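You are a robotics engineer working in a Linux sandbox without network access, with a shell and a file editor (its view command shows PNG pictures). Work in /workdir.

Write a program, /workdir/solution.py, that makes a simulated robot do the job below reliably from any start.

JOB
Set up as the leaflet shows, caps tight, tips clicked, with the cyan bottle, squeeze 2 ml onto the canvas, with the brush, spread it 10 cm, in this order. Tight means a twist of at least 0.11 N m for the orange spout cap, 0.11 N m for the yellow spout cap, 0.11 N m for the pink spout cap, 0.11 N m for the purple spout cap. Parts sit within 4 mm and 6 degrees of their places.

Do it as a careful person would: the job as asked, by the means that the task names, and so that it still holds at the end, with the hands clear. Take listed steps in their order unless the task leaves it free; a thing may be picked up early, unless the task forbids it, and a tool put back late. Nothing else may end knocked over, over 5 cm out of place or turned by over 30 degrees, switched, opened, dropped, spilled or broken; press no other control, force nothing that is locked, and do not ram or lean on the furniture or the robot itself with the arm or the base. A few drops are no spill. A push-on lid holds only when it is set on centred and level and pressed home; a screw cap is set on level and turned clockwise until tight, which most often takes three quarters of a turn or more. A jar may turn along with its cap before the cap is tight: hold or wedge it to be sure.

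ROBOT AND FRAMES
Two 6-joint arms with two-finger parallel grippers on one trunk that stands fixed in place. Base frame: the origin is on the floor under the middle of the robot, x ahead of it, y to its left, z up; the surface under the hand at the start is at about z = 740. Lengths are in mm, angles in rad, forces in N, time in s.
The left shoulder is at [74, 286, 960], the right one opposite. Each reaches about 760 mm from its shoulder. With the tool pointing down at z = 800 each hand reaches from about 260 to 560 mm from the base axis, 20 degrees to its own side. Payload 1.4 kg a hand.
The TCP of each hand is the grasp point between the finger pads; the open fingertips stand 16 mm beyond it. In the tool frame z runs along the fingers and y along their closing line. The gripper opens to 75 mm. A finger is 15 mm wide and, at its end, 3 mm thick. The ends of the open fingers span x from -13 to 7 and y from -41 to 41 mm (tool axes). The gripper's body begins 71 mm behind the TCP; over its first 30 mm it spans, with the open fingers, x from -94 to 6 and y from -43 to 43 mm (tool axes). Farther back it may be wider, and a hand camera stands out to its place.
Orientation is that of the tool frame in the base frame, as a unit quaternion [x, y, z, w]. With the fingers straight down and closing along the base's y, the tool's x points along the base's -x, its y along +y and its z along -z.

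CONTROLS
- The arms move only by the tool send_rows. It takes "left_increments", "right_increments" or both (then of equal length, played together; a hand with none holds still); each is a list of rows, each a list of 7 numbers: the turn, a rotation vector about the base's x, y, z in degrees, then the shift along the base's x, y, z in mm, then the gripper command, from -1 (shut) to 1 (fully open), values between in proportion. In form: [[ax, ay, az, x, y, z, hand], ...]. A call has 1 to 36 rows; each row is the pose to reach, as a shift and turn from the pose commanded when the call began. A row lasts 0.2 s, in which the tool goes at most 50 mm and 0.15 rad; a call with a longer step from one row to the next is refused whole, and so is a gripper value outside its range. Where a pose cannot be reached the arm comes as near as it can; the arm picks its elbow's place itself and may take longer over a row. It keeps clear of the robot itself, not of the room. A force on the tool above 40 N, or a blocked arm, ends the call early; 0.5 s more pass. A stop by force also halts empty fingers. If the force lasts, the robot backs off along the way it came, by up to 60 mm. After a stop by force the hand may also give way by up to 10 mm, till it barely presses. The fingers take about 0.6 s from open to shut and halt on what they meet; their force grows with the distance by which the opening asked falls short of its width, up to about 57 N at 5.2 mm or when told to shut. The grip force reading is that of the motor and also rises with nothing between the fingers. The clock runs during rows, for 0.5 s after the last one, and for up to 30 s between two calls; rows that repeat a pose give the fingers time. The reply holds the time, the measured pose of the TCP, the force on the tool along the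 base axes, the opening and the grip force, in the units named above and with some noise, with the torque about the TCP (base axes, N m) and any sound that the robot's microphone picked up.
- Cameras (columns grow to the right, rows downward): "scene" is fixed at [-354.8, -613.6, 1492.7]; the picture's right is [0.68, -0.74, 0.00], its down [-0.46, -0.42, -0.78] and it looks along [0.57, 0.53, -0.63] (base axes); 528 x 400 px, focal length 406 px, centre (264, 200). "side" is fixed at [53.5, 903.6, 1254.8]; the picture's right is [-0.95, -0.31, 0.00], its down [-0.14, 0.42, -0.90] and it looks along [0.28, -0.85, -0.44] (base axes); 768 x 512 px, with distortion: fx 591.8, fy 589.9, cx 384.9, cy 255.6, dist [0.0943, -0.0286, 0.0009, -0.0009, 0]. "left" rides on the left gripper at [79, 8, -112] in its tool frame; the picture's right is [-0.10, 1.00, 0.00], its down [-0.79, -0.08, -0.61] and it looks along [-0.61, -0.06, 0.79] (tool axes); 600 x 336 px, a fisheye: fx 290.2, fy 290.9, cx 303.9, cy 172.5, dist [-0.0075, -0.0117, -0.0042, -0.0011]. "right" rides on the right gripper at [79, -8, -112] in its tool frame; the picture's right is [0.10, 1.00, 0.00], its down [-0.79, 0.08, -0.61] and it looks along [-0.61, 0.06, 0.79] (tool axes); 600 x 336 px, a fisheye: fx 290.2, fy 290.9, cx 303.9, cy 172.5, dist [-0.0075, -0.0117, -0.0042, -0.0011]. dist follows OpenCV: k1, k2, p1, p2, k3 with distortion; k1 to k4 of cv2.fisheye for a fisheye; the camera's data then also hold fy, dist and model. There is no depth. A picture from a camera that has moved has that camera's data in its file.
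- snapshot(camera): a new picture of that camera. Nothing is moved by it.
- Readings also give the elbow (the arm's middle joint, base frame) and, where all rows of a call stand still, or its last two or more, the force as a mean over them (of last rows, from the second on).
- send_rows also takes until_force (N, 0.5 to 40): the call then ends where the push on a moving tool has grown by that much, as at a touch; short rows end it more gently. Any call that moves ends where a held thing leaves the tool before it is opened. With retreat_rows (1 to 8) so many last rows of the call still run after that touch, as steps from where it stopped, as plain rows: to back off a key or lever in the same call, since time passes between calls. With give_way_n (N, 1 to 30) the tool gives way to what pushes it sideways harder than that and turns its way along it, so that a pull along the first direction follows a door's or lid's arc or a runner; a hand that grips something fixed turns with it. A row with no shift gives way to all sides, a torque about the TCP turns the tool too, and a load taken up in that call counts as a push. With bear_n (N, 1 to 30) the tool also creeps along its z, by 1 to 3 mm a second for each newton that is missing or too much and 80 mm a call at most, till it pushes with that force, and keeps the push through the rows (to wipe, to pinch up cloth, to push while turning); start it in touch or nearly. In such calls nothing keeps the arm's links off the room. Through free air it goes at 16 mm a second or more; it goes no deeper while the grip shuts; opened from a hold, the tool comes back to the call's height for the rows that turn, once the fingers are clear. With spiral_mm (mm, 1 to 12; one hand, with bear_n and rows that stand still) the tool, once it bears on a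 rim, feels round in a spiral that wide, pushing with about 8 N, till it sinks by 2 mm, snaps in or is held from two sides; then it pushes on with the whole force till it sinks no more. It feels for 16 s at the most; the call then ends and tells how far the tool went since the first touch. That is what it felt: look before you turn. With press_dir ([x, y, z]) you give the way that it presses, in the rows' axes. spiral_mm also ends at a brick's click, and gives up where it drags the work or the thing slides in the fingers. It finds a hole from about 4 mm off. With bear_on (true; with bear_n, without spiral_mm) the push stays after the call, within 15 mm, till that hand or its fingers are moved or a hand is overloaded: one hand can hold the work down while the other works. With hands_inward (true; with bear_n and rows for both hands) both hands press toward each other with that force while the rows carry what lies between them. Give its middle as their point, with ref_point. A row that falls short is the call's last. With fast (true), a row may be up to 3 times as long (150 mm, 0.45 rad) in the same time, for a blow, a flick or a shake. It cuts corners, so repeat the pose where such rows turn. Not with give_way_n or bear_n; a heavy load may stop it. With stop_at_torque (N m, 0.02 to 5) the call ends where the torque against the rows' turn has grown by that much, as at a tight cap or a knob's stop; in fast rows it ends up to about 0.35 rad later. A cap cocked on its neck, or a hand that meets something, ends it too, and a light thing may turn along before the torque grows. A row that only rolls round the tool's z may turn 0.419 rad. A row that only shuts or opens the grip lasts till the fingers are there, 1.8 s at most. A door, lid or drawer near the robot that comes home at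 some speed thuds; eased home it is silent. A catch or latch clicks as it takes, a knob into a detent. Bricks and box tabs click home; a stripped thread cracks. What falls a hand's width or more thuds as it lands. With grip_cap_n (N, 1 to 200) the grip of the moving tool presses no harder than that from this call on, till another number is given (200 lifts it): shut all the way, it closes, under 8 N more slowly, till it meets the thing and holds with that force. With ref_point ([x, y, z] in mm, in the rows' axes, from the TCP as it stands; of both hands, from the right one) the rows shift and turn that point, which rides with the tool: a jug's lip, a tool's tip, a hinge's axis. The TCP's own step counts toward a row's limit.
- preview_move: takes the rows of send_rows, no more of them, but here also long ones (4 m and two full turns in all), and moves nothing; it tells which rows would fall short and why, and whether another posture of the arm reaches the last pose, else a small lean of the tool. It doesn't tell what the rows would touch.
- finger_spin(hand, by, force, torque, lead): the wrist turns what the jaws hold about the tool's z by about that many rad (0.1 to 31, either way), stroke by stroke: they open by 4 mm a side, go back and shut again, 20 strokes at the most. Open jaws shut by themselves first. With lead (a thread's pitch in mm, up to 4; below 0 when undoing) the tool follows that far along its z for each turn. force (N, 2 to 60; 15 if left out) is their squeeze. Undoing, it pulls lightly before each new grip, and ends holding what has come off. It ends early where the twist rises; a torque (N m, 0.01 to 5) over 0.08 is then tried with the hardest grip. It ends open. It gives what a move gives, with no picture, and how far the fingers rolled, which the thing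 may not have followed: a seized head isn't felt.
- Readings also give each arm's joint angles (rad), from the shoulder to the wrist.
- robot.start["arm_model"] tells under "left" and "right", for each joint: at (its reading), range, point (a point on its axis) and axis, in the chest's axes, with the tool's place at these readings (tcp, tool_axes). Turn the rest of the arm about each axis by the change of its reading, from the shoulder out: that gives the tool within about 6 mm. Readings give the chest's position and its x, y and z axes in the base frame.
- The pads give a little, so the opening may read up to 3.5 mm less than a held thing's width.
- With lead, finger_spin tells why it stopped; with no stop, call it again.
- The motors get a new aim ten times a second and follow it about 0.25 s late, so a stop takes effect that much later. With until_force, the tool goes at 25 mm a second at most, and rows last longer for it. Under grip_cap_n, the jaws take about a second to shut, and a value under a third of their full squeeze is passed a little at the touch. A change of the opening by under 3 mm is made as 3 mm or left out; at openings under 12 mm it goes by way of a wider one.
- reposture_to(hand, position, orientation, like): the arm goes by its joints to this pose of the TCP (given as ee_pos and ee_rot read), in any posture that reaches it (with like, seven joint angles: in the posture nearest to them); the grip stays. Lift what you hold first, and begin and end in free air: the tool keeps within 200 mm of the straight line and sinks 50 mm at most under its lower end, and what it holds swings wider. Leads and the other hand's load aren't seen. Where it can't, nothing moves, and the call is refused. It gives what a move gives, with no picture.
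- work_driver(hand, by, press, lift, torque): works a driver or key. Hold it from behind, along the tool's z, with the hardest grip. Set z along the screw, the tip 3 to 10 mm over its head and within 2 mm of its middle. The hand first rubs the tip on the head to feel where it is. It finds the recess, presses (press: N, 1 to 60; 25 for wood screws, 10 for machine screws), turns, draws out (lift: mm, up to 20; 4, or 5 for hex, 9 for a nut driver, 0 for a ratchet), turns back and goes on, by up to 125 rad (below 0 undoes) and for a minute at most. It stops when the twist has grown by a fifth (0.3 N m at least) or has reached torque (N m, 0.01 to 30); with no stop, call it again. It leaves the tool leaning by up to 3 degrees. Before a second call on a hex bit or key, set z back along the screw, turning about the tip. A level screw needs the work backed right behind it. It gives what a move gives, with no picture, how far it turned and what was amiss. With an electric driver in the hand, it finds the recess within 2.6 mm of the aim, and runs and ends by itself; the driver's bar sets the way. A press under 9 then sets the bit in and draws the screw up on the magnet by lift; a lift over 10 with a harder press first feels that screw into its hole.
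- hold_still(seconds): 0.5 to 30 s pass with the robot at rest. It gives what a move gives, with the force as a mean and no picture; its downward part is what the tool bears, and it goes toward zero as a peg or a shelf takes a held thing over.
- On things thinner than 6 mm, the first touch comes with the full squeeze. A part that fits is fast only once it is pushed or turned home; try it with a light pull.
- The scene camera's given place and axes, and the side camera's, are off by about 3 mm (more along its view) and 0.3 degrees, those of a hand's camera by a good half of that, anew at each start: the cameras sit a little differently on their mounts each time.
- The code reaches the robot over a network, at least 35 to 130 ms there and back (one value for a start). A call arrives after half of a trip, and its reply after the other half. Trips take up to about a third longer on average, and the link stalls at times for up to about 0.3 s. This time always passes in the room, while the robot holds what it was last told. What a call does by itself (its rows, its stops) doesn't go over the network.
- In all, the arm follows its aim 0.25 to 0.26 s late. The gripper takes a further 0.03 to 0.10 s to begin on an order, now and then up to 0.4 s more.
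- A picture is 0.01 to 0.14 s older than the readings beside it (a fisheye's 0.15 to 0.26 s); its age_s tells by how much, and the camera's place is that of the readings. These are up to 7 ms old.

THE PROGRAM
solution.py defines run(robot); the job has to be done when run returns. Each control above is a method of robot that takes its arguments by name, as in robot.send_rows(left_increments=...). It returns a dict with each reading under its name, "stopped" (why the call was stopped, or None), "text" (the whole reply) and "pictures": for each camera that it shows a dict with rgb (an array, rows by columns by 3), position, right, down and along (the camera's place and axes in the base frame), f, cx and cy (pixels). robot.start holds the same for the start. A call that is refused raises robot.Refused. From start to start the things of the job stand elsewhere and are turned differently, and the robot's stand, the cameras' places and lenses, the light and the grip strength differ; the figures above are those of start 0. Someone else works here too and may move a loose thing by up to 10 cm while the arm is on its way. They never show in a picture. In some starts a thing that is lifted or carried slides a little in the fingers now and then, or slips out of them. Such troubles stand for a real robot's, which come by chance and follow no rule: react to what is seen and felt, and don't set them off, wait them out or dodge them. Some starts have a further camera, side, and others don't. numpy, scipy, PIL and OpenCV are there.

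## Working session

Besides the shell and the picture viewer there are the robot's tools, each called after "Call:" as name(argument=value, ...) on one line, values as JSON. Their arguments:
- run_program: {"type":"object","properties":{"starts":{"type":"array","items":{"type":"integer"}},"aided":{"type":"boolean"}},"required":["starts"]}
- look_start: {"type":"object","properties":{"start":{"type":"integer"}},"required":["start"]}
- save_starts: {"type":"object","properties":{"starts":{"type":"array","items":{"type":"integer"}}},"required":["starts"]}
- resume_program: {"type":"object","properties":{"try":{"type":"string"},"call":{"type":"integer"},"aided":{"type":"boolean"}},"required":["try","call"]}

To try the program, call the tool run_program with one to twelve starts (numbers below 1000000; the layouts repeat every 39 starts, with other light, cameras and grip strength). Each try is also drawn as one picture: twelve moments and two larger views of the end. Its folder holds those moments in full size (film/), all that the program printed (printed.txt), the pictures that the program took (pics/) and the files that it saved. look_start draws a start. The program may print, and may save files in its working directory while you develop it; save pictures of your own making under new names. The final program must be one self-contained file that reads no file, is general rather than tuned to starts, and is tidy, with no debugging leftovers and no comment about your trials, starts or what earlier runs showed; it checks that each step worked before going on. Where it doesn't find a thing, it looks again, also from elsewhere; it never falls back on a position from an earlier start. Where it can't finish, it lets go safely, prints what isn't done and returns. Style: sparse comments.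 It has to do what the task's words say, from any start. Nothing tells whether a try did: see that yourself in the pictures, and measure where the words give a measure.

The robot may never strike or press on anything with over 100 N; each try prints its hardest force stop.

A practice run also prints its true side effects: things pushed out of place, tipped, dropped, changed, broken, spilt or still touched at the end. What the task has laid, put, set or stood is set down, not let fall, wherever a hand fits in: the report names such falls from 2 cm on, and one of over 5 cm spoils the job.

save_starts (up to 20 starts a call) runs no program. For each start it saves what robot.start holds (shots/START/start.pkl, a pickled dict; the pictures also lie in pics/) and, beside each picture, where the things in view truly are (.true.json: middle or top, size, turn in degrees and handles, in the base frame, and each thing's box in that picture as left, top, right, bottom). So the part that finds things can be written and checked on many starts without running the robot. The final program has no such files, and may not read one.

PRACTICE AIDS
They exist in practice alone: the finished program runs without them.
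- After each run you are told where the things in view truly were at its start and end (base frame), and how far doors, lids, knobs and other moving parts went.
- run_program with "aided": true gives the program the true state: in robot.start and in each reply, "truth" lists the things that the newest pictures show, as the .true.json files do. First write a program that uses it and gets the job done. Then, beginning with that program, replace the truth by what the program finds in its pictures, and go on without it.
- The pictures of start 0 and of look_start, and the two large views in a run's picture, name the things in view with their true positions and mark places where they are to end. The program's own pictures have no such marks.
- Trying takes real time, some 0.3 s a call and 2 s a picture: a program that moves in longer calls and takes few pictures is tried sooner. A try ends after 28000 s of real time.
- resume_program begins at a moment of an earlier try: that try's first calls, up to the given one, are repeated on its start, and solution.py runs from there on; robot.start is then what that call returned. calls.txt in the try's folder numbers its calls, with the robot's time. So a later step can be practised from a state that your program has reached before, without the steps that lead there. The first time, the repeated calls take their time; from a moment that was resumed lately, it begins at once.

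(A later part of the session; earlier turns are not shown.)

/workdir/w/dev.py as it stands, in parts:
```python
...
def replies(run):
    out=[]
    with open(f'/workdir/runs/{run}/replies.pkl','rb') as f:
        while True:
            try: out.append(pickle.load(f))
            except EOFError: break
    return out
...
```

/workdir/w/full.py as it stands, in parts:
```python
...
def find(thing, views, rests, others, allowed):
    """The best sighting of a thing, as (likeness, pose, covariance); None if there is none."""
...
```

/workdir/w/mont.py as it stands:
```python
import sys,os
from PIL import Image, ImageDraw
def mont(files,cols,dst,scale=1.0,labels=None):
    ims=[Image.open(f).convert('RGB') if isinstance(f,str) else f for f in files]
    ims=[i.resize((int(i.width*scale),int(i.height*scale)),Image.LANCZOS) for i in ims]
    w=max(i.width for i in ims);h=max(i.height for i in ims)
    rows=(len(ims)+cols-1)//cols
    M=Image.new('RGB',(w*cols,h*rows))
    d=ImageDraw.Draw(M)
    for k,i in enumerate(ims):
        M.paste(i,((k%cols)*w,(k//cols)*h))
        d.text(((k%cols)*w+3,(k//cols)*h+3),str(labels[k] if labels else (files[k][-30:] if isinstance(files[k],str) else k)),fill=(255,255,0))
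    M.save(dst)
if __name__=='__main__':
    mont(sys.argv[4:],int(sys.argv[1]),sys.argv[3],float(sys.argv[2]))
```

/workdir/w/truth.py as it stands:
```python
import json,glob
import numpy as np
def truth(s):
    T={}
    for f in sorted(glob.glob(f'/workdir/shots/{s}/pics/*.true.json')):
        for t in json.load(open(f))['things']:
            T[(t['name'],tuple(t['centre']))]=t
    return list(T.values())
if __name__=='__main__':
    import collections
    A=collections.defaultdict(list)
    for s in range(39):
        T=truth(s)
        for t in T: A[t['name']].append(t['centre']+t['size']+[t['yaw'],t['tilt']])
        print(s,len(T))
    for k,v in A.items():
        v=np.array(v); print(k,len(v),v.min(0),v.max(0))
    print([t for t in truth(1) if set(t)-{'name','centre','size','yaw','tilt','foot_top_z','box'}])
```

```bash
cd /workdir/w; cat src/c_things.py
```

```text
# ---------------------------------------------------------------- things

class Piece:
    """A convex body. Its paint names the layer that shows its outline; an inlay is a mark on another piece."""

    def __init__(self, points, paint=None, inlay=False):
        self.points, self.paint, self.inlay = np.asarray(points, float), paint, inlay
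        self.planes = np.unique(ConvexHull(self.points).equations.round(5), axis=0)


def drum(low, low_radius, high, high_radius, paint=None, inlay=False):
    angle = np.arange(24) * np.pi / 12
    rings = [np.c_[r * np.cos(angle), r * np.sin(angle), np.full(24, z)] for z, r in ((low, low_radius), (high, high_radius))]
    return Piece(np.vstack(rings), paint, inlay)


def block(xs, ys, zs, paint=None):
    return Piece(grid(*(np.linspace(a, b, 2 + int(abs(b - a) // 40)) for a, b in (xs, ys)), zs), paint)


def oval_bar(sections, paint):
    angle = np.arange(12) * np.pi / 6
    return Piece(np.vstack([np.c_[np.full(12, x), wide * np.cos(angle), 7.5 + thick * np.sin(angle)]
                            for x, wide, thick in sections]), paint)


def pieces_of(kind, paint):
    """A thing's origin is under its middle; that of the brush is under its neck, with x toward the bristles."""
    if kind == "riser":
        body = Piece(np.vstack([grid((-h, h), (-h, h), [z]) for h, z in ((21.75, 5.7), (17.1, 55), (17.05, 59.2), (16, 60))]), paint)
        foot = np.vstack([grid((h - 9.4, h), (h - 9.4, h), [z]) for h, z in ((22.3, 0.9), (21.75, 5.7))])
        return [body] + [Piece(foot * (x, y, 1), paint) for x, y in grid((1, -1), (1, -1))]
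    if kind == "bottle":
        return [drum(2.1, 21.9, 81.2, 21.9, paint), drum(81.2, 21.9, 90.8, 14.4, paint), drum(90.8, 14.4, 94.4, 14.2, paint),
                drum(94.4, 11.8, 110, 11.8), drum(109.5, 9.3, 110, 9.3, paint, True)]
    if kind == "cap":
        return [drum(0.2, 16, 15.3, 16, paint), drum(15.3, 7.4, 29.3, 6.2, paint), drum(29.3, 3.3, 38.3, 2.9, paint),
                drum(38.3, 2.9, 40, 1.6, paint)]
    if kind == "tip":
        return [drum(0.2, 6.2, 15.5, 6.4, paint), drum(15.5, 6.4, 18.5, 4.3, paint)]
    if kind == "cup":
        return [drum(0, 20, 59.5, 25), drum(59.3, 23.5, 59.9, 23.5, paint, True)]
    if kind == "squeeze bottle":
        return [drum(0, 21, 84, 21, paint), drum(84, 21, 110, 19), drum(110, 16, 128, 16), drum(128, 4.5, 158, 2)]
    if kind == "canvas":
        return [block((-63.1, 63.1), (-126.6, 126.6), (-0.5, 17.6), paint)]
    if kind == "brush":
        return [oval_bar([(-88, 4, 3), (-84, 8.5, 5), (-74, 11, 6), (-55, 12.2, 6.5), (-35, 11.2, 6.3), (0, 8.2, 5.5)], paint),
                oval_bar([(0, 8.2, 5.5), (34, 18.5, 6.5)], paint), oval_bar([(34, 20, 7.5), (70, 20, 7.5)], "yellow"),
                block((70, 122), (-19.5, 19.5), (2, 13))]
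    if kind == "stand":
        return [block((-45, 45), (53, 75), (0, 50)), block((-45, 45), (-75, -53), (0, 50)), block((-28, 28), (-53, 53), (0, 8))]
    return [block((-87, 167), (-175, 175), (TABLE, MAT)), block((95, 167), (-175, 175), (MAT, RACK_TOP))]


# The height is that of the fingers' lowest corner; squeeze and weight are in N.
Grip = namedtuple("Grip", "width height squeeze weight")
GRIPS = {"riser": Grip(35.5, 46.0, 25.0, 0.1), "bottle": Grip(23.6, 97.0, 30.0, 1.0), "cap": Grip(32.0, 2.5, 30.0, 0.0),
         "spout": Grip(6.4, 32.0, 20.0, 0.0), "tip": Grip(13.0, 8.0, 200.0, 0.0), "cup": Grip(47.5, 42.0, 6.0, 0.1),
         "squeeze bottle": Grip(45.0, 52.0, 2.0, 1.0), "canvas": Grip(18.0, 0.0, 200.0, 1.0), "brush": Grip(20.0, 1.5, 200.0, 0.2)}


class Thing:
    """A part of the kit. It rides on its carrier (the tray, a hand or another thing), if it has one."""

    def __init__(self, name, kind, paint=None, pieces=None):
        self.name, self.kind, self.paint, self.grip = name, kind, paint, GRIPS.get(kind)
        self.pieces = pieces or pieces_of(kind, paint)
        self.points = np.vstack([piece.points for piece in self.pieces])
        self.middle = (self.points.min(0) + self.points.max(0)) / 2
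        self.radius = norm(self.points - self.middle).max()
        self.carrier, self.local, self.doubt, self.home, self.site = None, None, None, None, None
        self.level = TABLE + 50 * (kind == "canvas")
        self.fold = {"riser": 4, "canvas": 1, "brush": 1}.get(kind, 36)
        self.convincing = 0.3 if kind == "cup" else 0.45
        self.lost = True

    @property
    def pose(self):
        return self.local if self.carrier is None or self.local is None else self.carrier.pose @ self.local

    @property
    def upright(self):
        return self.local is None or lean(self.pose) < 45 * DEG

    def on_its_side(self):
        """The pose of the thing as it lies at the origin."""
        pose = turn("y", (90 + {"riser": 5.3, "cup": -4.8}.get(self.kind, 0)) * DEG)
        return shift(0, 0, -apply(pose, self.points)[:, 2].min()) @ pose

    def put(self, pose, carrier=None):
        self.carrier, self.local = carrier, pose if carrier is None else inverse(carrier.pose) @ pose

    def rides_on(self, other):
        return self.carrier is other or isinstance(self.carrier, Thing) and self.carrier.rides_on(other)

    def hulls(self):
        return [apply(self.pose, piece.points) for piece in self.pieces]

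    def balls(self):
        """Rows of centre and radius that roughly fill the thing."""
        low, high = self.points.min(0), self.points.max(0)
        counts = (high - low) // 44 * 2 + 1 + 2 * (np.arange(3) == 2)
        centres = low + (grid(*map(np.arange, counts)) + 0.5) / counts * (high - low)
        return np.c_[centres, np.maximum(-self.distance(centres, np.eye(4)), 0) + 6]

    def distance(self, points, pose=None):
        """How far points lie outside the thing; too little near its corners, and only rough when far."""
        local = apply(inverse(self.pose if pose is None else pose), points)
        distance = norm(local - np.clip(local, self.points.min(0), self.points.max(0)))
        near = distance < 60
        inside = np.min([(local[near] @ piece.planes[:, :3].T + piece.planes[:, 3]).max(-1) for piece in self.pieces], 0)
        distance[near] = np.where(distance[near] > 0, np.maximum(inside, distance[near]), inside)
        return distance


def pierces(piece, eye, targets, grow, beyond):
    """Whether the rays from the eye to the targets (and on past them, with `beyond`) pass through a piece."""
    height = piece.planes[:, :3] @ eye + piece.planes[:, 3] - grow
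    rate = (targets - eye) @ piece.planes[:, :3].T + 1e-12
    enter = np.where(rate < 0, -height / rate, 0.0).max(1)
    return (enter < np.where(rate > 0, -height / rate, np.inf).min(1)) & ((enter < 1) | beyond)


def outline(view, thing, pose, others=(), spacing=2.5):
    """Visible stretches of a thing's painted outline: (paint, points, outward normals, depth of paint) for each."""
    eye = apply(inverse(pose), view.eye)[0]
    distance = norm(thing.middle - eye)
    ahead = (thing.middle - eye) / distance
    across = np.linalg.svd(ahead[None])[2][1:]
    pixel = distance / view.focal[0]
    near = []
    for other in others:
        there = inverse(other.pose) @ pose
        offset = apply(inverse(there), other.middle)[0] - eye
        if other is not thing and norm(np.cross(offset, ahead)) < other.radius + thing.radius * max(offset @ ahead / distance, 1):
            near += [(piece, there, piece.paint) for piece in other.pieces if not piece.inlay]
    stretches = []
    for piece in thing.pieces:
        depth = (piece.points - eye) @ ahead
        if piece.paint is None or depth.min() < 10 or piece.inlay and eye[2] - piece.points[0, 2] < 0.3 * distance:
            continue
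        flat = ((piece.points - eye) @ across.T / depth[:, None] * distance).astype(np.float32)
        order = cv2.convexHull(flat, returnPoints=False)[:, 0]
        corners, loop = piece.points[np.r_[order, order[0]]], flat[np.r_[order, order[0]]]
        length = np.r_[0, np.cumsum(norm(np.diff(loop, axis=0)))]
        count = int(np.clip(length[-1] / pixel / spacing, 24 if thing.kind == "tip" and length[-1] > 50 else 8, 80))
        at = (np.arange(count) + 0.5) / count * length[-1]
        points = np.stack([np.interp(at, length, c) for c in corners.T], 1)
        normals = np.cross(np.diff(corners, axis=0)[np.searchsorted(length, at) - 1], points - eye)
        normals *= np.sign((normals * (points - piece.points.mean(0))).sum(1))[:, None] / (norm(normals)[:, None] + 1e-9)
        outside = points + normals * pixel * 1.5
        shown = view.sees(apply(pose, outside)) & view.sees(apply(pose, points - normals * pixel * 1.5))
        for other in thing.pieces:
            if other is not piece and not other.inlay and not piece.inlay:
                shown &= ~pierces(other, eye, outside, 0.0, True)
        for other, there, paint in near:
            shown &= ~pierces(other, apply(there, eye)[0], apply(there, points + (eye - points) * 4 / distance),
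                              0.5 * pixel, ALIKE.get(paint, paint) == ALIKE.get(piece.paint, piece.paint))
        if shown.any():
            width = 2 * cv2.contourArea(loop) / length[-1]
            stretches.append((piece.paint, points[shown], normals[shown], np.clip(0.35 * width, 1.5 * pixel, 12 * pixel)))
    return stretches


def contrast(view, stretches, poses, deepest=np.inf):
    """The summed step of paint across an outline at each pose, and the number of its points."""
    total, count = np.zeros(poses.shape[:-2]), 0
    for paint, points, normals, depth in stretches:
        depth = min(depth, deepest)
        pairs = view.project(apply(poses, np.vstack([points - normals * depth, points + normals * depth * 0.8])))
        inner, outer = np.split(view.sample(view.layer(paint), pairs), 2, -1)
        total, count = total + (inner - outer).sum(-1), count + len(points)
    return total, count


def likeness(thing, pose, views, others):
    """How well the pictures show a thing at a pose (up to 1), and on how many outline points that rests."""
    scores = np.array([contrast(view, outline(view, thing, pose, others), pose) for view in views], float)
    return scores[:, 0].sum() / max(scores[:, 1].sum(), 1), scores[:, 1].sum()


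def thing_edges(view, thing, pose, others, reach):
    found = []
    for paint, points, normals, _ in outline(view, thing, pose, others):
        pixels = view.project(apply(pose, points))
        outward = view.project(apply(pose, points + normals)) - pixels
        outward /= norm(outward)[:, None] + 1e-9
        steps, share, clear = view.profiles(view.layer(paint), pixels, outward, reach + 2.5)
        if reach > 2.5 and paint != "hollow":
            offset, height, good = peaks(-ndimage.gaussian_filter1d(share, 2.0, order=1)[:, 4:-4], steps[4:-4])
            good &= height > 0.06
        else:
            tint = view.profiles(view.tint(paint), pixels, outward, reach + 2.5)[1]
            offset, height, good = peaks(-ndimage.gaussian_filter1d(tint, 1.5, order=1)[:, 4:-4], steps[4:-4])
            good &= (share[:, :6].max(1) - share[:, -4:].min(1) > (0.1 if paint == "hollow" else 0.45))
        good &= clear[np.arange(len(good)), np.searchsorted(steps, offset + 1.5)]
        found.append(np.c_[points, pixels + (offset[:, None] + 0.35) * outward, outward][good])
    return np.vstack(found + [np.zeros((0, 7))])


def adjust(things, guesses, doubt, views, others, reaches=(6, 3, 2)):
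    """Fits things and cameras together to the outlines in the views.

    The doubt covers the steps of the things, then those of the cameras. Gives all these poses and their covariance.
    """
    guesses = np.array([*guesses, *(view.pose for view in views)])
    steps, poses, covariance = np.zeros(len(doubt)), guesses, doubt
    for reach in reaches:
        sightings = [(i, j, view, thing_edges(view, thing, view.pose @ inverse(poses[j]) @ poses[i], others, reach))
                     for i, thing in enumerate(things) for j, view in enumerate(views, len(things))]
        for _ in range(3):
            curvature, pull = np.zeros_like(doubt), np.zeros_like(steps)
            for i, j, view, edges in sightings:
                if len(edges) < 4:
                    continue
                pixels = view.project(apply(nudged(poses[i], PROBES), edges[:, :3]), poses[j])
                residuals = ((pixels - edges[:, 3:5]) * edges[:, 5:]).sum(-1)
                slope = np.zeros((len(edges), len(poses), 6))
                slope[:, i] = (residuals[1:] - residuals[0]).T / PROBES.sum(0)
                slope[:, j] = -slope[:, i] @ lever(poses[i, :3, 3] - poses[j, :3, 3])
                slope = slope.reshape(len(edges), -1)
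                # Blur and shading grow and shift a whole outline by a part of a pixel.
                common = np.c_[np.full(len(edges), 0.35), 0.2 * edges[:, 5:]]
                noise = np.diag(0.7 ** 2 / robust(residuals[0], 0.35 * reach)) + common @ common.T
                weighted = np.linalg.solve(noise, slope).T
                curvature, pull = curvature + weighted @ slope, pull + weighted @ residuals[0]
            covariance = np.linalg.solve(np.eye(len(doubt)) + doubt @ curvature, doubt)
            steps = covariance @ (curvature @ steps - pull)
            poses = nudged(guesses, steps.reshape(-1, 6))
    return poses, covariance


def fit_thing(thing, guess, doubt, views, others, reaches=(6, 3, 2)):
    """Refines one thing's pose; gives it with its covariance."""
    poses, covariance = adjust([thing], [guess], block_diag(doubt, *(view.doubt for view in views)), views, others, reaches)
    return poses[0], covariance[:6, :6]


def track(thing, doubt, views, others):
    """Searches widely around a thing's pose; gives the best one with its covariance."""
    outlines = [outline(view, thing, thing.pose, others, 5.0) for view in views]

    def score(steps):
        parts = [contrast(view, stretches, nudged(thing.pose, steps)) for view, stretches in zip(views, outlines)]
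        return sum(total for total, _ in parts) / (3 + sum(count for _, count in parts))

    return fit_thing(thing, nudged(thing.pose, search(score, doubt, 400, 6)), doubt, views, others)


def resting(thing, slide):
    """The doubt of a thing that rests on a known level."""
    return spread((slide, slide, 0.3), (0.05, 0.05, 0.01 if thing.fold > 4 and thing.upright else 2 * slide))


HEADINGS = {"riser": np.arange(0, 90, 15), "canvas": np.arange(-30, 31, 6), "brush": np.arange(0, 360, 10)}


def blobs(thing, view, others):
    """Area and middle of the patches of a thing's paint that no other thing accounts for."""
    covers = ("brush", "squeeze bottle", "cup", "fingers") + ("tray", "canvas", "stand") * (thing.home is None)
    mask = (view.layer(thing.paint) > 0.6) & (view.clear > 0)
    mask &= view.silhouette([hull for other in others if other.paint == thing.paint or other.kind in covers
                             for hull in other.hulls()], 2) == 0
    mask = cv2.morphologyEx(mask.astype(np.uint8), cv2.MORPH_OPEN, np.ones((2, 2), np.uint8))
    _, _, stats, centres = cv2.connectedComponentsWithStats(mask)
    return [(area, centre) for area, centre in zip(stats[1:, 4], centres[1:]) if area >= 10]


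def candidates(thing, view, rests, others):
    """Where a thing might be, for each way of resting: (place on its level, poses to try, radius of doubt)."""
    painted = np.vstack([piece.points for piece in thing.pieces if piece.paint == thing.paint])
    for area, centre in blobs(thing, view, others):
        for level, attitude in rests:
            points = apply(attitude, painted)
            middle = (points.min(0) + points.max(0)) / 2
            place = view.on_level(centre, level + middle[2]) - (0, 0, middle[2])
            pixels = view.project(points + place - (*middle[:2], 0))
            ratio = area / max(cv2.contourArea(cv2.convexHull(pixels.astype(np.float32))), 1.0)
            if 0.2 < ratio < 3.5 and norm(place - view.eye) < 900:
                angles = HEADINGS.get(thing.kind, np.zeros(1)) if lean(attitude) < 1 else np.arange(0, 360, 15)
                poses = shift(*place) @ turn("z", angles * DEG) @ shift(*-middle[:2]) @ attitude
                yield place, poses, 5 + thing.radius * (0.5 if 0.6 < ratio < 1.3 else 0.9)


def find(thing, views, rests, others, allowed):
    """The best sighting of a thing, as (likeness, pose, covariance); None if there is none."""
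    best, tried, steps = None, [], grid(*[np.linspace(-1, 1, 15)] * 2)
    for view in views:
        for place, guesses, radius in candidates(thing, view, rests, others):
            if not allowed(place) or any(norm(place[:2] - old) < 0.5 * thing.radius for old in tried):
                continue
            options = []
            for pose in guesses:
                poses = shift(*(steps * radius).T) @ pose
                total, count = contrast(view, outline(view, thing, pose, others, 5.0), poses)
                options.append((total.max() / (count + 3), poses[total.argmax()]))
            score, pose = max(options, key=lambda option: option[0])
            if score < 0.25:
                continue
            doubt = spread((10, 10, 0.3), (0.05, 0.05, 20 if len(guesses) > 1 else 0.01))
            if len(rests) > 1:
                doubt = doubt + spread((0, 0, 2.5), (2.5, 2.5, 0))
            pose = fit_thing(thing, pose, doubt, [view], others, reaches=(8, 4))[0]
            pose, covariance = fit_thing(thing, pose, doubt, views, others)
            score, count = likeness(thing, pose, views, others)
            if score > 0.3 and len(rests) == 1:
                tried.append(pose[:2, 3])
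            score *= count / (count + 5)
            DEV.note("   find", thing.name, place, lean(pose) / DEG, score, count) if len(rests) > 1 else None  # dev
            if allowed(np.r_[apply(pose, thing.middle)[0, :2], place[2]]) and (best is None or score > best[0]):
                best = score, pose, covariance
    return best


# The leaflet's pictures: place along its foot and up its face, half width and half height.
PRINTS = np.array([(150, 216, 40, 22), (50, 216, 40, 22), (-50, 218, 40, 24), (-150, 213, 32, 27), (152, 125, 32, 27),
                   (52, 125, 32, 27), (105, 44, 46, 34), (-98, 42, 52, 38), (105, 283, 100, 10)], float)


def find_leaflet(views, tray):
    """The pose of the middle of the leaflet's foot, from the ink of its pictures; None if they do not show."""
    ring = np.exp(1j * np.arange(12) * np.pi / 6)
    y, z = (PRINTS[:, None, k] + PRINTS[:, None, k + 2] * np.r_[0.65 * part, 1.3 * part]
            for k, part in enumerate((ring.real, ring.imag)))
    points = apply(turn("y", 30 * DEG), np.c_[0 * y.ravel(), y.ravel(), z.ravel()])
    papers = [np.log(view.layer("colour").min(2) + 0.05) for view in views]
    best = np.array([250.0, -20.0, 0.0])
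    for counts, strides in ((8, 20, 4), (10, 10, 4)), ((4, 3, 4), (3, 3, 1)):
        places = best + grid(*(np.arange(-count, count + 1) for count in counts)) * strides
        poses = tray @ shift(places[:, 0], places[:, 1], TABLE) @ turn("z", places[:, 2] * DEG)
        total, count = 0.0, 40.0
        for view, paper in zip(views, papers):
            pixels = view.project(apply(poses, points))
            inner, outer = np.split(view.sample(paper, pixels).reshape(len(poses), -1, 24), 2, -1)
            shown = np.minimum(*np.split(view.sample(view.clear, pixels, False).reshape(len(poses), -1, 24), 2, -1))
            total, count = total + (np.clip((outer - inner) / 0.25, -1, 1) * shown).sum((1, 2)), count + shown.sum((1, 2))
        index = (total / count).argmax()
        best = places[index]
    DEV.note("leaflet", best, (total / count)[index])  # dev
    return poses[index] if (total / count)[index] > 0.4 else None
```

```bash
cd /workdir/w; cat devhooks.py | head -120; cat t67.py; cat build.py; ls /workdir/runs | tail -20
```

```text
import pickle, time, os
from PIL import Image, ImageDraw
np.set_printoptions(precision=2, suppress=True, linewidth=200)


class Dev:
    def __init__(self):
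        self.log, self.n, self.calls, self.t, self.sends = None, 0, 0, 0, []
        self.quiet = False
    def note(self, *a):
        if self.log is None:
            self.log = open("log.txt", "w")
        print(f"[{self.calls} t{self.t:.0f} c{time.process_time():.0f}]", *[f"{x:.2f}" if isinstance(x, (float, np.floating)) else x for x in a], file=self.log, flush=True)
    def sent(self, arm, reply, options):
        self.t = reply["t"]
        s = arm.side
        self.note("  sent", s[0], "lag", ((arm.aim - arm.q) * 1000).round(), "miss", difference(arm.target, arm.pose)[:3].round(1), "gap", arm.gap, "gf", reply[s + "_grip_force"],
                  "F", reply.get(s + "_mean force", reply[s + "_ft_force"]), "T", reply[s + "_wrist_torque"], options or "", reply["stopped"] or "")
        extra = [l for l in reply["text"].split("\n") if not l.startswith(("t:", "left_", "right_", "chest ", "left joints", "right joints")) and l.strip()]
        if extra and extra != [reply["stopped"]]:
            self.note("  TEXT", extra)
    def viewed(self, world, view):
        self.n += 1
        view.n, self.world = self.n, world
        self.note("view", self.n, view.arm.side, "placed" if view.placed else "-", "tray", world.calibration.x[-3:] * (1, 1, 57.3))
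    def draw(self, world, view, tag="", things=None, scale=1.5):
        im = Image.fromarray(view.rgb).resize((int(view.rgb.shape[1] * scale), int(view.rgb.shape[0] * scale)), Image.BICUBIC)
        d = ImageDraw.Draw(im)
        for t in things or world.things:
            if t.local is None or norm(t.pose[:3, 3] - view.eye) > 700: continue
            for paint, pts, n, dep in outline(view, t, t.pose, world.standing() if things else ()):
                for x, y in (view.project(apply(t.pose, pts)) + 0.5) * scale - 0.5: d.point((x, y), fill=(255, 0, 0) if t.lost else (0, 255, 0))
        P = apply(world.tray.pose, TRAY_POINTS)
        for x, y in (view.project(P)[view.sees(P)] + 0.5) * scale - 0.5: d.point((x, y), fill=(255, 255, 0))
        im = im.rotate(180) if view.fisheye else im
        ImageDraw.Draw(im).text((5, 20), f"{view.n} {tag}", fill=(255, 255, 0))
        os.makedirs("v", exist_ok=True); im.save(f"v/{view.n:03d}.jpg", quality=88)
    def surveyed(self, world, views):
        for v in views: self.draw(world, v, "survey")
        for t in world.things: self.note(t.name, None if t.lost else (t.pose[:3, 3], heading(t.pose) / DEG))
        for side in FEET: self.note(side, world.calibration.part(side) / Calibration.UNITS)
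    def save(self, world, name):
        pickle.dump(dict(state=freeze(world), calls=self.calls, n=self.n), open(f"state_{name}.pkl", "wb"))
        self.note("SAVED", name, "call", self.calls)


def freeze(obj):
    import io
    class P(pickle.Pickler):
        def persistent_id(self, o):
            if isinstance(o, Counting): return "robot"
            if isinstance(o, type) and globals().get(o.__name__) is o and o.__module__ == __name__: return "class " + o.__name__
    b = io.BytesIO(); P(b).dump(obj); return b.getvalue()


def thaw(path, robot=None):
    import io
    D = pickle.load(open(path, "rb"))
    class U(pickle.Unpickler):
        def persistent_load(self, pid): return robot if pid == "robot" else globals()[pid[6:]]
    DEV.calls, DEV.n = D["calls"], D["n"]
    return U(io.BytesIO(D["state"])).load()


class Counting:
    """Counts the calls and keeps the replies for a replay."""
    def __init__(self, robot):
        self.robot, self.start, self.Refused = robot, robot.start, robot.Refused
        self.file = open("replies.pkl", "wb")
        self.keep(robot.start, "start", {})
    def keep(self, reply, name, kw):
        slim = dict(reply); DEV.last_truth = reply.get("truth") or getattr(DEV, "last_truth", [])
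        if name != "start":
            slim["pictures"] = {c: dict(p, rgb=cv2.imencode(".png", p["rgb"])[1]) for c, p in (reply.get("pictures") or {}).items()}
        pickle.dump((name, kw, slim), self.file); self.file.flush()
    def __getattr__(self, name):
        if name.startswith("__"): raise AttributeError(name)
        def call(**kw):
            reply = getattr(self.robot, name)(**kw)
            DEV.calls += 1
            self.keep(reply, name, kw)
            return reply
        return call


DEV = Dev()
D6 = (1, 1, 1, 57.3, 57.3, 57.3)


def dev_truth(world, *things, camera=None):
    if "truth" not in world.robot.start: return
    T = world.robot.snapshot(camera=camera or "scene").get("truth") or []
    if isinstance(T, dict): T = T.get("things", T)
    for t in T:
        if any(x.name.split()[0] in t["name"] for x in things):
            DEV.note("   TRUTH", t["name"], t["centre"], t.get("yaw"), t.get("tilt"))
DEV.truth = dev_truth
def start_number():
    return int(os.getcwd().rsplit("start", 1)[1].split("_")[0])


def dev_both(world, arm, tag, things=None):
    things = things or [arm.held]
    for a in (world.other(arm), arm):
        p = world.robot.snapshot(camera=a.side)["pictures"][a.side]
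        DEV.n += 1
        im = Image.fromarray(np.asarray(p["rgb"])[..., :3]).resize((900, 504), Image.BICUBIC).rotate(180)
        ImageDraw.Draw(im).text((5, 20), f"{DEV.n} {tag}", fill=(255, 255, 0)); os.makedirs("v", exist_ok=True); im.save(f"v/{DEV.n:03d}.jpg", quality=90)
DEV.both = dev_both
def dev_patch(view, pixels, patch):
    im = view.sample(np.ascontiguousarray(view.rgb), pixels).copy()
    marked = im.copy(); marked[patch & ~ndimage.binary_erosion(patch)] = (255, 255, 0)
    os.makedirs("v", exist_ok=True)
    Image.fromarray(np.vstack([marked[::-1, ::-1]])).save(f"v/p{view.n:03d}.png"); DEV.draw(DEV.world, view, "paint", [DEV.world.cyan])
DEV.patch = dev_patch
def dev_true(thing):
    T = getattr(DEV, "last_truth", [])
    if isinstance(T, dict): T = T.get("things", T)
from dev import *
w=thaw('/workdir/runs/028_start0/state_survey.pkl'); L,Rr=w.arms
out=[]
for run in sorted(glob.glob('/workdir/runs/025_*'))+sorted(glob.glob('/workdir/runs/028_*')):
    run=run.split('/')[-1]
    for i,(n,k,r) in enumerate(replies(run)):
        if n!='send_rows': continue
        for a in w.arms: a.read(r)
        (c1,r1),(c2,r2)=[a.balls(a.q,a.gap,False) for a in w.arms]
        D=cdist(c1,c2)-r1[:,None]-r2; j=np.unravel_index(D.argmin(),D.shape)
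        t=[l for l in r['text'].splitlines() if 'out of reach' in l]
        if t: print(run,i,'%.0f'%D.min(),j[0],j[1],len(r1),(L if 'left' in t[0][:5] else Rr).pose[:3,3].round(),t[0][:5],t[0][60:150])
        else: out.append((D.min(),run,i,j))
out.sort(); print([(round(x[0]),x[1][4:],x[2],int(x[3][0]),int(x[3][1])) for x in out[:400:25]])
import sys,glob,re
src=''.join(open(f).read() for f in sorted(glob.glob('/workdir/w/src/*.py')))
if len(sys.argv)>1 and sys.argv[1]=='final':
    src=''.join(l for l in src.splitlines(True) if not l.rstrip().endswith('# dev'))
else:
    src+=open('/workdir/w/devhooks.py').read()+''.join('\n\n'+open(f).read() for f in sys.argv[1:])
compile(src,'solution.py','exec')
open('/workdir/solution.py','w').write(src); print(len(src.splitlines()),'lines')
025_start24
025_start25
025_start26
026_start18
026_start22
026_start28
026_start29
026_start30
026_start31
026_start32
026_start33
026_start34
026_start35
026_start37
026_start38
027_start25
028_start0
028_start25
028_start3
028_start6
```

```bash
cd /workdir/w; cat dev.py; cat y5.py; cat y7.py; cat lg.sh
```

```text
import sys,glob,pickle,json
sys.path.insert(0,'/workdir/w')
src=''.join(open(f).read() for f in sorted(glob.glob('/workdir/w/src/*.py')))+open('/workdir/w/devhooks.py').read()
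open('/workdir/w/full.py','w').write(src)
from full import *
from truth import truth
from mont import mont
from PIL import Image, ImageDraw
np.set_printoptions(precision=2,suppress=True,linewidth=170)
def load(s): return pickle.load(open(f'/workdir/shots/{s}/start.pkl','rb'))
def true_tray(s):
    c=[t['centre'] for t in truth(s) if t['name']=='canvas'][0]; return shift(c[0]-81.6,c[1]-335.1,0.)
FOOT=FEET
def lock(cal,h,q,drift,p,gap,white,wide):
    pose,doubt=cal.expect(h,q,drift); v=View(p,pose,doubt); v.hand=h; v.gap=gap; tray=cal.tray()
    v.clear&=1-v.silhouette(finger_hulls(gap),4,MOUNTS[h])
    if h in white: v.white=white[h]
    st=None; big=np.sqrt(doubt.diagonal()[:3].max())>3 or np.sqrt(doubt.diagonal()[3:].max())>0.7*DEG
    if big: st=nudged(pose,search(lambda x:tray_match(v,tray,nudged(pose,x),v.clear*0),doubt,count=1200 if wide else 300))
    f=fit_camera(v,tray,st,reaches=(8,5,3,2) if big else (5,3,2)); v.share=0 if f is None else f[3]; v.step=np.zeros(6)
    if v.share>0.5:
        v.step=difference(f[0],pose)*[1,1,1,57.3,57.3,57.3]
        v.pose=cal.learn(h,q,drift,*f[:3]); v.doubt=np.linalg.inv(np.linalg.inv(doubt)+f[1])
        if h not in white and v.balance(apply(cal.tray(),BARE_TABLE)): white[h]=v.white
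    v.q=q; v.drift=drift
    return v
def old_views(run,s,verbose=False):
    D=pickle.load(open(f'/workdir/runs/{run}/data.pkl','rb'))
    cal=Calibration(); white={}
    for rnd in range(2):
        out=[]; prev={}; cal.covariance=np.diag(cal.SCALE**2) if rnd==0 else cal.covariance
        for i,p in enumerate(D['pics']):
            h=p['cam']
            if h not in FEET: continue
            L=D['log'][p['log']]; q=solve_joints(inverse(FEET[h])@View.stated_pose(p)@inverse(MOUNTS[h]))
            drift=np.clip((q-prev.get(h,q))/0.01,-1,1); prev[h]=q
            v=lock(cal,h,q,drift,p,L[h+'_finger_gap'],white,i==0); v.i=i; out.append(v)
            if verbose and rnd==0: print(i,h,'share %.2f'%v.share,v.step,cal.x[-3:]*[1,1,57.3])
    return out,cal
def true_things(s,T=None):
    out=[]
    for t in T or truth(s):
        n=t['name']; w=n.split()
        kind,paint={'stool':('riser','sky'),'canvas':('canvas','marble'),'small':('cup','hollow')}.get(w[0]) or (('bottle',w[1]) if w[0]=='short' else (w[2],w[0]))
        th=Thing(n,kind,paint); c=t['centre']
        th.put(shift(c[0],c[1],t['foot_top_z'][0])@turn('z',(t['yaw']+(90 if kind=='canvas' else 0))*DEG)); out.append(th)
    return out
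def kit():
    L=[Thing('canvas','canvas','marble'),Thing('brush','brush','orange')]+[Thing(f'riser {i}','riser','sky') for i in range(4)]
    L+=[Thing('cyan bottle','squeeze bottle','teal')]+[Thing(c+' bottle','bottle',c) for c in COLOURS]+[Thing('cup','cup','hollow')]
    return L+[Thing(c+' '+k,k,c) for k in('cap','tip') for c in COLOURS]
def draw(v,things,scale=1.5,others=None):
    im=Image.fromarray(v.rgb).resize((int(v.rgb.shape[1]*scale),int(v.rgb.shape[0]*scale)),Image.BICUBIC); d=ImageDraw.Draw(im)
    for t in things:
        if t.pose is None: continue
        for paint,pts,n,dep in outline(v,t,t.pose,[o for o in (others or things) if o.pose is not None]):
            for x,y in (v.project(apply(t.pose,pts))+0.5)*scale-0.5: d.point((x,y),fill=(0,255,0))
    return im.rotate(180) if v.fisheye else im
def survey_offline(V,T,verbose=True,s=None):
    tray=Thing('tray','tray'); tray.put(T); known=[tray]; K=kit(); TT=true_things(s) if s is not None else []
    def allowed(p):
        x,y,_=apply(inverse(T),p)[0]; return -200<x<330 and -680<y<600 and not(-87<x and abs(y)<175)
    res=[]
    for t in K:
        t0=time.time(); r=find(t,V,790. if t.kind=='canvas' else TABLE,known,allowed)
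        if r is None: res.append((t.name,0,None,None)); verbose and print(t.name,'NONE'); continue
        if r[0]>0.3: t.put(r[1]); t.doubt=r[2]; known.append(t)
        c=[u for u in TT if u.kind==t.kind and u.paint==t.paint]; e=None
        if c:
            P=true_tray(s)@inverse(T)@r[1]; u=min(c,key=lambda u:norm(u.pose[:2,3]-P[:2,3])); e=np.r_[P[:3,3]-u.pose[:3,3],wrap(heading(P)-heading(u.pose),np.pi/2)/DEG if t.kind in HEADINGS else 0]
        res.append((t.name,r[0],r[1],e))
        if verbose: print(t.name.ljust(14),'%.2f'%r[0],r[1][:3,3].round(1),'%.0f'%(heading(r[1])/DEG),e,np.sqrt(r[2].diagonal()[:2]),'%.2fs'%(time.time()-t0))
    return known,res
import time

def replies(run):
    out=[]
    with open(f'/workdir/runs/{run}/replies.pkl','rb') as f:
        while True:
            try: out.append(pickle.load(f))
            except EOFError: break
    return out
class Replay:
    class Refused(Exception): pass
    def __init__(self,run,skip=0):
        self.R=replies(run); self.start=self.R[0][2]; self.i=1+skip
    def __getattr__(self,name):
        if name.startswith('__'): raise AttributeError(name)
        def call(**kw):
            n,k,r=self.R[self.i]; self.i+=1; assert n==name,(n,name,self.i)
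            r=dict(r); r['pictures']={c:dict(p,rgb=cv2.imdecode(p['rgb'],1)) for c,p in r['pictures'].items()}
            return r
        return call
import full, os
def replay_survey(run):
    os.makedirs('/tmp/rp',exist_ok=True); os.chdir('/tmp/rp'); keep=[]
    w=World(Replay(run)); DEV.surveyed=lambda w,v: keep.extend(v); w.survey(); os.chdir('/workdir/w'); return w,keep
def views_of(run,state,skip=lambda i:False):
    """all hand views of a run, placed with the calibration of a saved state"""
    w=thaw(f'/workdir/runs/{state}'); out=[]; gap={}
    for t in w.things: t.local=None
    for i,(n,k,r) in enumerate(replies(run)):
        for s in FEET: gap[s]=r.get(s+'_finger_gap',gap.get(s))
        if n=='snapshot' and k['camera'] in FEET and not skip(i):
            s=k['camera']; p=r['pictures'][s]; p=dict(p,rgb=cv2.imdecode(p['rgb'],1))
            q=solve_joints(inverse(FEET[s])@View.stated_pose(p)@inverse(MOUNTS[s])); pose,doubt=w.calibration.expect(s,q,0*q)
            v=View(p,pose,doubt+spread(.7,.1)); v.clear&=1-v.silhouette(finger_hulls(gap[s]),3,w.calibration.mount(s)); v.white=w.white[s]; v.side=s; v.call=i; v.gap=gap[s]; v.q=q
            f=fit_camera(v,w.tray.pose); v.share=0 if f is None else f[3]
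            if v.share>0.5: v.pose=f[0]
            v.cache={}; out.append(v)
    return w,out
def dose_test(w, arm):
    cyan = w.cyan
    spots = grid((-28, 22), (-90, -30, 30, 90), [17.6])
    wanted = [(50, 0.0), (30, 0.0), (15, 0.0), (30, 0.75), (50, 0.6), (0, 0.0), (40, 0.0), (60, 0.0)]
    free = list(range(len(spots)))
    for dip, closing in wanted:
        best = (np.inf,)
        for i in free:
            place = apply(w.canvas.pose, spots[i])[0]
            azimuth, spin = grid(np.arange(0, 360, 15), np.arange(0, 360, 10)).T * DEG
            poses = shift(*place + (0, 0, 32 + 0.5 * max(30 - dip, 0))) @ turn("z", azimuth) @ turn("y", np.pi / 2 + dip * DEG) @ turn("z", spin) @ NOZZLE
            tools = poses @ inverse(cyan.local)
            cost = w.rate_way(arm, np.array([tools, poses @ DRAWN_BACK @ inverse(cyan.local)]), 45, (cyan,), True) + 200 * (np.abs(tools[:, 2, 1]) - closing) ** 2
            if cost.min() < best[0]: best = cost.min(), i, poses[cost.argmin()]
        if best[0] > 25:
            DEV.note("DOSETEST none", dip, closing, best[0]); continue
        _, i, pose = best; free.remove(i); place = apply(w.canvas.pose, spots[i])[0]
        try:
            w.travel(arm, arm.motors(pose @ inverse(cyan.local)))
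            w.watch(arm, place, (w.canvas,), False, 22.0)
            for _ in range(2):
                arm.glide(pose @ inverse(cyan.local)); w.pulse(arm, 12.0); arm.glide(pose @ DRAWN_BACK @ inverse(cyan.local))
                cells = paint_patch(w.look(w.other(arm)), w.canvas.pose @ shift(*spots[i][:2], 17.6), (28, 29), np.zeros(3), [cyan, arm.fingers()])
                DEV.note("DOSETEST dip", dip, "closing", (pose @ inverse(cyan.local))[2, 1], "volume", volume_of(cells), cells.mean(0) if len(cells) else "", "az", np.arctan2(pose[1, 2], pose[0, 2]) / DEG)
        except Failed as e:
            DEV.note("TROUBLE", e)
    w.put_away(arm)
    raise StopIteration


DEV.dose_test = lambda *a: None


def run(robot):
    w = Painter(Counting(robot)); w.survey(); DEV.save(w, "survey")
    if start_number() in DOSERS: DEV.dose_test = dose_test
    for name, *step in w.steps():
        DEV.note("STEP", name)
        if start_number() in DOSERS and name == "spreading it": continue
        try:
            w.insist(*step)
        except Failed as e:
            DEV.note("GAVE UP", name, e); print("GAVE UP", name, e)
            if any(a.held for a in w.arms): break
        except StopIteration:
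            pass
        except Exception:
            import traceback; DEV.note("CRASH", traceback.format_exc()); print("CRASH", name)
            try: w.recover()
            except Exception: break
        DEV.save(w, name.replace(" ", "_"))
    w.withdraw(); DEV.save(w, "end")
    print(f"volume {w.volume:.2f} reach {w.reach:.0f}")


DOSERS = ()
def drop(w, arm, tilt, height, about=(1, 0, 0)):
    thing = arm.held
    pose = swung(arm.target, apply(thing.pose, thing.middle)[0], arm.target[:3, :3] @ np.array(about) * tilt * DEG)
    low = apply(pose @ thing.local, thing.points)[:, 2].min() - TABLE
    arm.glide(shift(0, 0, 40) @ arm.target)
    arm.glide(shift(0, 0, height - low) @ pose)
    arm.grip(70)
    arm.glide(shift(0, 0, 40) @ arm.target)
    arm.grip(0)


def probe(w, arm, tool):
    w.travel(arm, arm.motors(shift(0, 0, 25) @ tool), 20)
    w.look(arm)
    for z in np.arange(6, -16, -3):
        arm.wiggle(np.tile(arm.motors(shift(0, 0, z) @ tool), (8, 1)), np.linspace(2.0, 0.5, 8))
        DEV.note("PROBE", z, "camera", (arm.pose @ w.calibration.mount(arm.side))[2, 3] - TABLE, "tcp", arm.pose[2, 3] - TABLE, "tilt", 180 - lean(arm.pose) / DEG)
    arm.glide(shift(0, 0, 40) @ arm.target)


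def run(robot):
    w = Painter(Counting(robot)); w.survey(); DEV.save(w, "survey")
    s = start_number()
    if s in (25, 3):
        cap = w.caps[2]; pose = cap.pose
        if s == 25: cap.grip = GRIPS["spout"]
        w.locate(cap)
        try: w.insist(w.set_aside, cap)
        except Failed as e: DEV.note("GAVE UP", e)
        w.locate(cap, 0.0); DEV.note("RESULT", cap.pose[:3, 3], DEV.true(cap))
        cap.grip = GRIPS["spout"]; cap.put(pose); _, arm, hold = w.leg(cap, Site(None, pose), Site(None, pose))
        tools = pose @ spins_of(cap) @ holds_of(cap)[-2]; cap.local = None
        probe(w, arm, tools[joint_room(arm.motors(tools)).argmax()])
    else:
        for thing in w.risers[0], w.caps[0], w.tips[1], w.cup, w.cyan, w.caps[1], w.tips[2]:
            DEV.note("STEP", thing.name)
            try:
                w.locate(thing)
                stop = Site(None, shift(*w.spots(thing, 1)[0]))
                _, arm, hold = w.leg(thing, Site(None, thing.pose), stop)
                w.pick(arm, thing, hold)
                w.bring(arm, stop)
                try: drop(w, arm, 55, 25, (0, -1, 0) if 180 - lean(arm.pose) / DEG < 20 else (0, 1, 0))
                except Failed as e: DEV.note("TROUBLE", e); w.recover()
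                DEV.save(w, "dropped_" + thing.name.replace(" ", "_"))
                w.insist(w.move, thing, Site(None, thing.home, keyed=True))
                w.locate(thing, 0.0); DEV.note("RESULT", thing.name, thing.pose[:3, 3], lean(thing.pose) / DEG, DEV.true(thing))
            except Failed as e:
                DEV.note("GAVE UP", thing.name, e); w.recover()
    w.withdraw()
#!/bin/bash
# lg.sh run from to [n] [extra exclusion]
awk -v a="$2" -v b="$3" '{c=substr($1,2)+0} c>=a && c<=b' /workdir/runs/$1/log.txt | grep -v "TEXT \['stops so far: [0-9]*'\]\|   gauge\|viewpoints\|\] tray \|\] view \|seek .* None\|SAVED${5:+\|$5}" | sed -E 's/ c[0-9]+\]/]/; s/ F \[.*T \[[^]]*\]//; s/np.float64//g; s/lag \[[^]]*\] //; s/([0-9]\.[0-9]{2})[0-9]+/\1/g; s/  +/ /g' | cut -c1-170 | head -${4:-60}
```

```bash
cd /workdir/w; cat > t70.py <<'E'
from dev import *
import collections
seen=collections.Counter()
for run in sorted(glob.glob('/workdir/runs/025_*'))+sorted(glob.glob('/workdir/runs/028_*')):
    run=run.split('/')[-1]
    for i,(n,k,r) in enumerate(replies(run)):
        if n!='send_rows': continue
        t=[l for l in r['text'].splitlines() if 'out of reach' in l or 'fall' in l or 'short' in l]
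        if t:
            key=(run,t[0][t[0].find('out of'):][:140])
            if not seen[key]: print(run,i,len(list(k.values())[0]),r['stopped'],'|',t[0][:330])
            seen[key]+=1
print(sum(seen.values()))
r=replies('025_start14')[50][2]; print(r.keys())
E
python t70.py 2>&1 | cut -c1-420 | head -30; sed -n 120,200p devhooks.py
```

```text
025_start14 107 17 None | left hand out of reach, approached as far as the arm can: row 6 (row 6: the arm would meet the other arm; short by 9.0 mm and 0.035 rad)
025_start14 110 17 None | left hand out of reach, approached as far as the arm can: row 2 (row 2: the arm would meet the other arm; short by 4.0 mm and 0.0 rad)
025_start14 113 30 None | left hand out of reach, approached as far as the arm can: row 21 (row 21: the arm would meet the other arm; short by 5.0 mm and 0.017 rad)
025_start14 114 3 None | left hand out of reach, approached as far as the arm can: row 2 (row 2: the arm would meet the other arm; short by 5.0 mm and 0.0 rad)
025_start14 124 12 None | left hand out of reach, approached as far as the arm can: row 2 (row 2: the arm would meet the other arm; short by 8.0 mm and 0.017 rad)
025_start14 127 30 None | left hand out of reach, approached as far as the arm can: row 22 (row 22: the arm would meet the other arm; short by 9.0 mm and 0.035 rad)
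025_start14 128 3 None | left hand out of reach, approached as far as the arm can: row 1 (row 1: the arm would meet the other arm; short by 3.0 mm and 0.0 rad)
025_start14 138 12 None | left hand out of reach, approached as far as the arm can: row 2 (row 2: the arm would meet the other arm; short by 6.0 mm and 0.017 rad)
025_start14 141 30 None | left hand out of reach, approached as far as the arm can: row 2 (row 2: the arm would meet the other arm; short by 4.0 mm and 0.017 rad)
025_start14 164 7 None | left hand out of reach, approached as far as the arm can: row 5 (row 5: joint 4 at its end (1 is at the shoulder); short by 12.0 mm and 0.052 rad)
025_start14 166 11 None | left hand out of reach, approached as far as the arm can: row 1 (row 1: joint 4 at its end (1 is at the shoulder); short by 6.0 mm and 0.0 rad)
025_start14 168 13 None | left hand out of reach, approached as far as the arm can: row 2 (row 2: joint 4 at its end (1 is at the shoulder); short by 9.0 mm and 0.035 rad)
025_start14 170 13 None | left hand out of reach, approached as far as the arm can: row 3 (row 3: joint 4 at its end (1 is at the shoulder); short by 24.0 mm and 0.035 rad)
025_start14 500 15 None | left hand out of reach, approached as far as the arm can: row 11 (row 11: the arm can't take that pose from this posture; short by 12.0 mm and 0.035 rad)
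025_start14 518 11 None | left hand out of reach, approached as far as the arm can: row 9 (row 9: the arm can't take that pose from this posture; short by 8.0 mm and 0.035 rad)
028_start0 72 23 None | right hand out of reach, approached as far as the arm can: row 19 (row 19: the arm would meet the robot's body; short by 3.0 mm and 0.087 rad)
028_start0 76 19 None | right hand out of reach, approached as far as the arm can: row 18 (row 18: joint 4 at its end (1 is at the shoulder); short by 5.0 mm and 0.017 rad)
028_start6 35 23 None | left hand out of reach, approached as far as the arm can: row 18 (row 18: the arm would meet the robot's body; short by 5.0 mm and 0.07 rad)
18
dict_keys(['stopped', 'text', 't', 'left_ee_pos', 'left_ee_rot', 'left_ft_force', 'left_wrist_torque', 'left_finger_gap', 'left_grip_force', 'left_joint angles', 'left_elbow', 'right_ee_pos', 'right_ee_rot', 'right_ft_force', 'right_wrist_torque', 'right_finger_gap', 'right_grip_force', 'right_joint angles', 'right_elbow', "left joints allow a turn about the tool's z of", 'chest position', 'chest axes', 'truth', 'pic
    if isinstance(T, dict): T = T.get("things", T)
    word = {"riser": "stool", "cup": "small"}.get(thing.kind, thing.kind)
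    T = [t for t in T if word in t["name"] and (thing.paint not in COLOURS or thing.paint in t["name"])]
    if not T: return ""
    t = min(T, key=lambda t: norm(np.array(t["centre"]) - thing.pose[:3, 3]))
    return f"| TRUE {t['centre']} yaw {t.get('yaw')} tilt {t.get('tilt')}"
DEV.true = dev_true
DEV.dose_test = lambda *a: None
```

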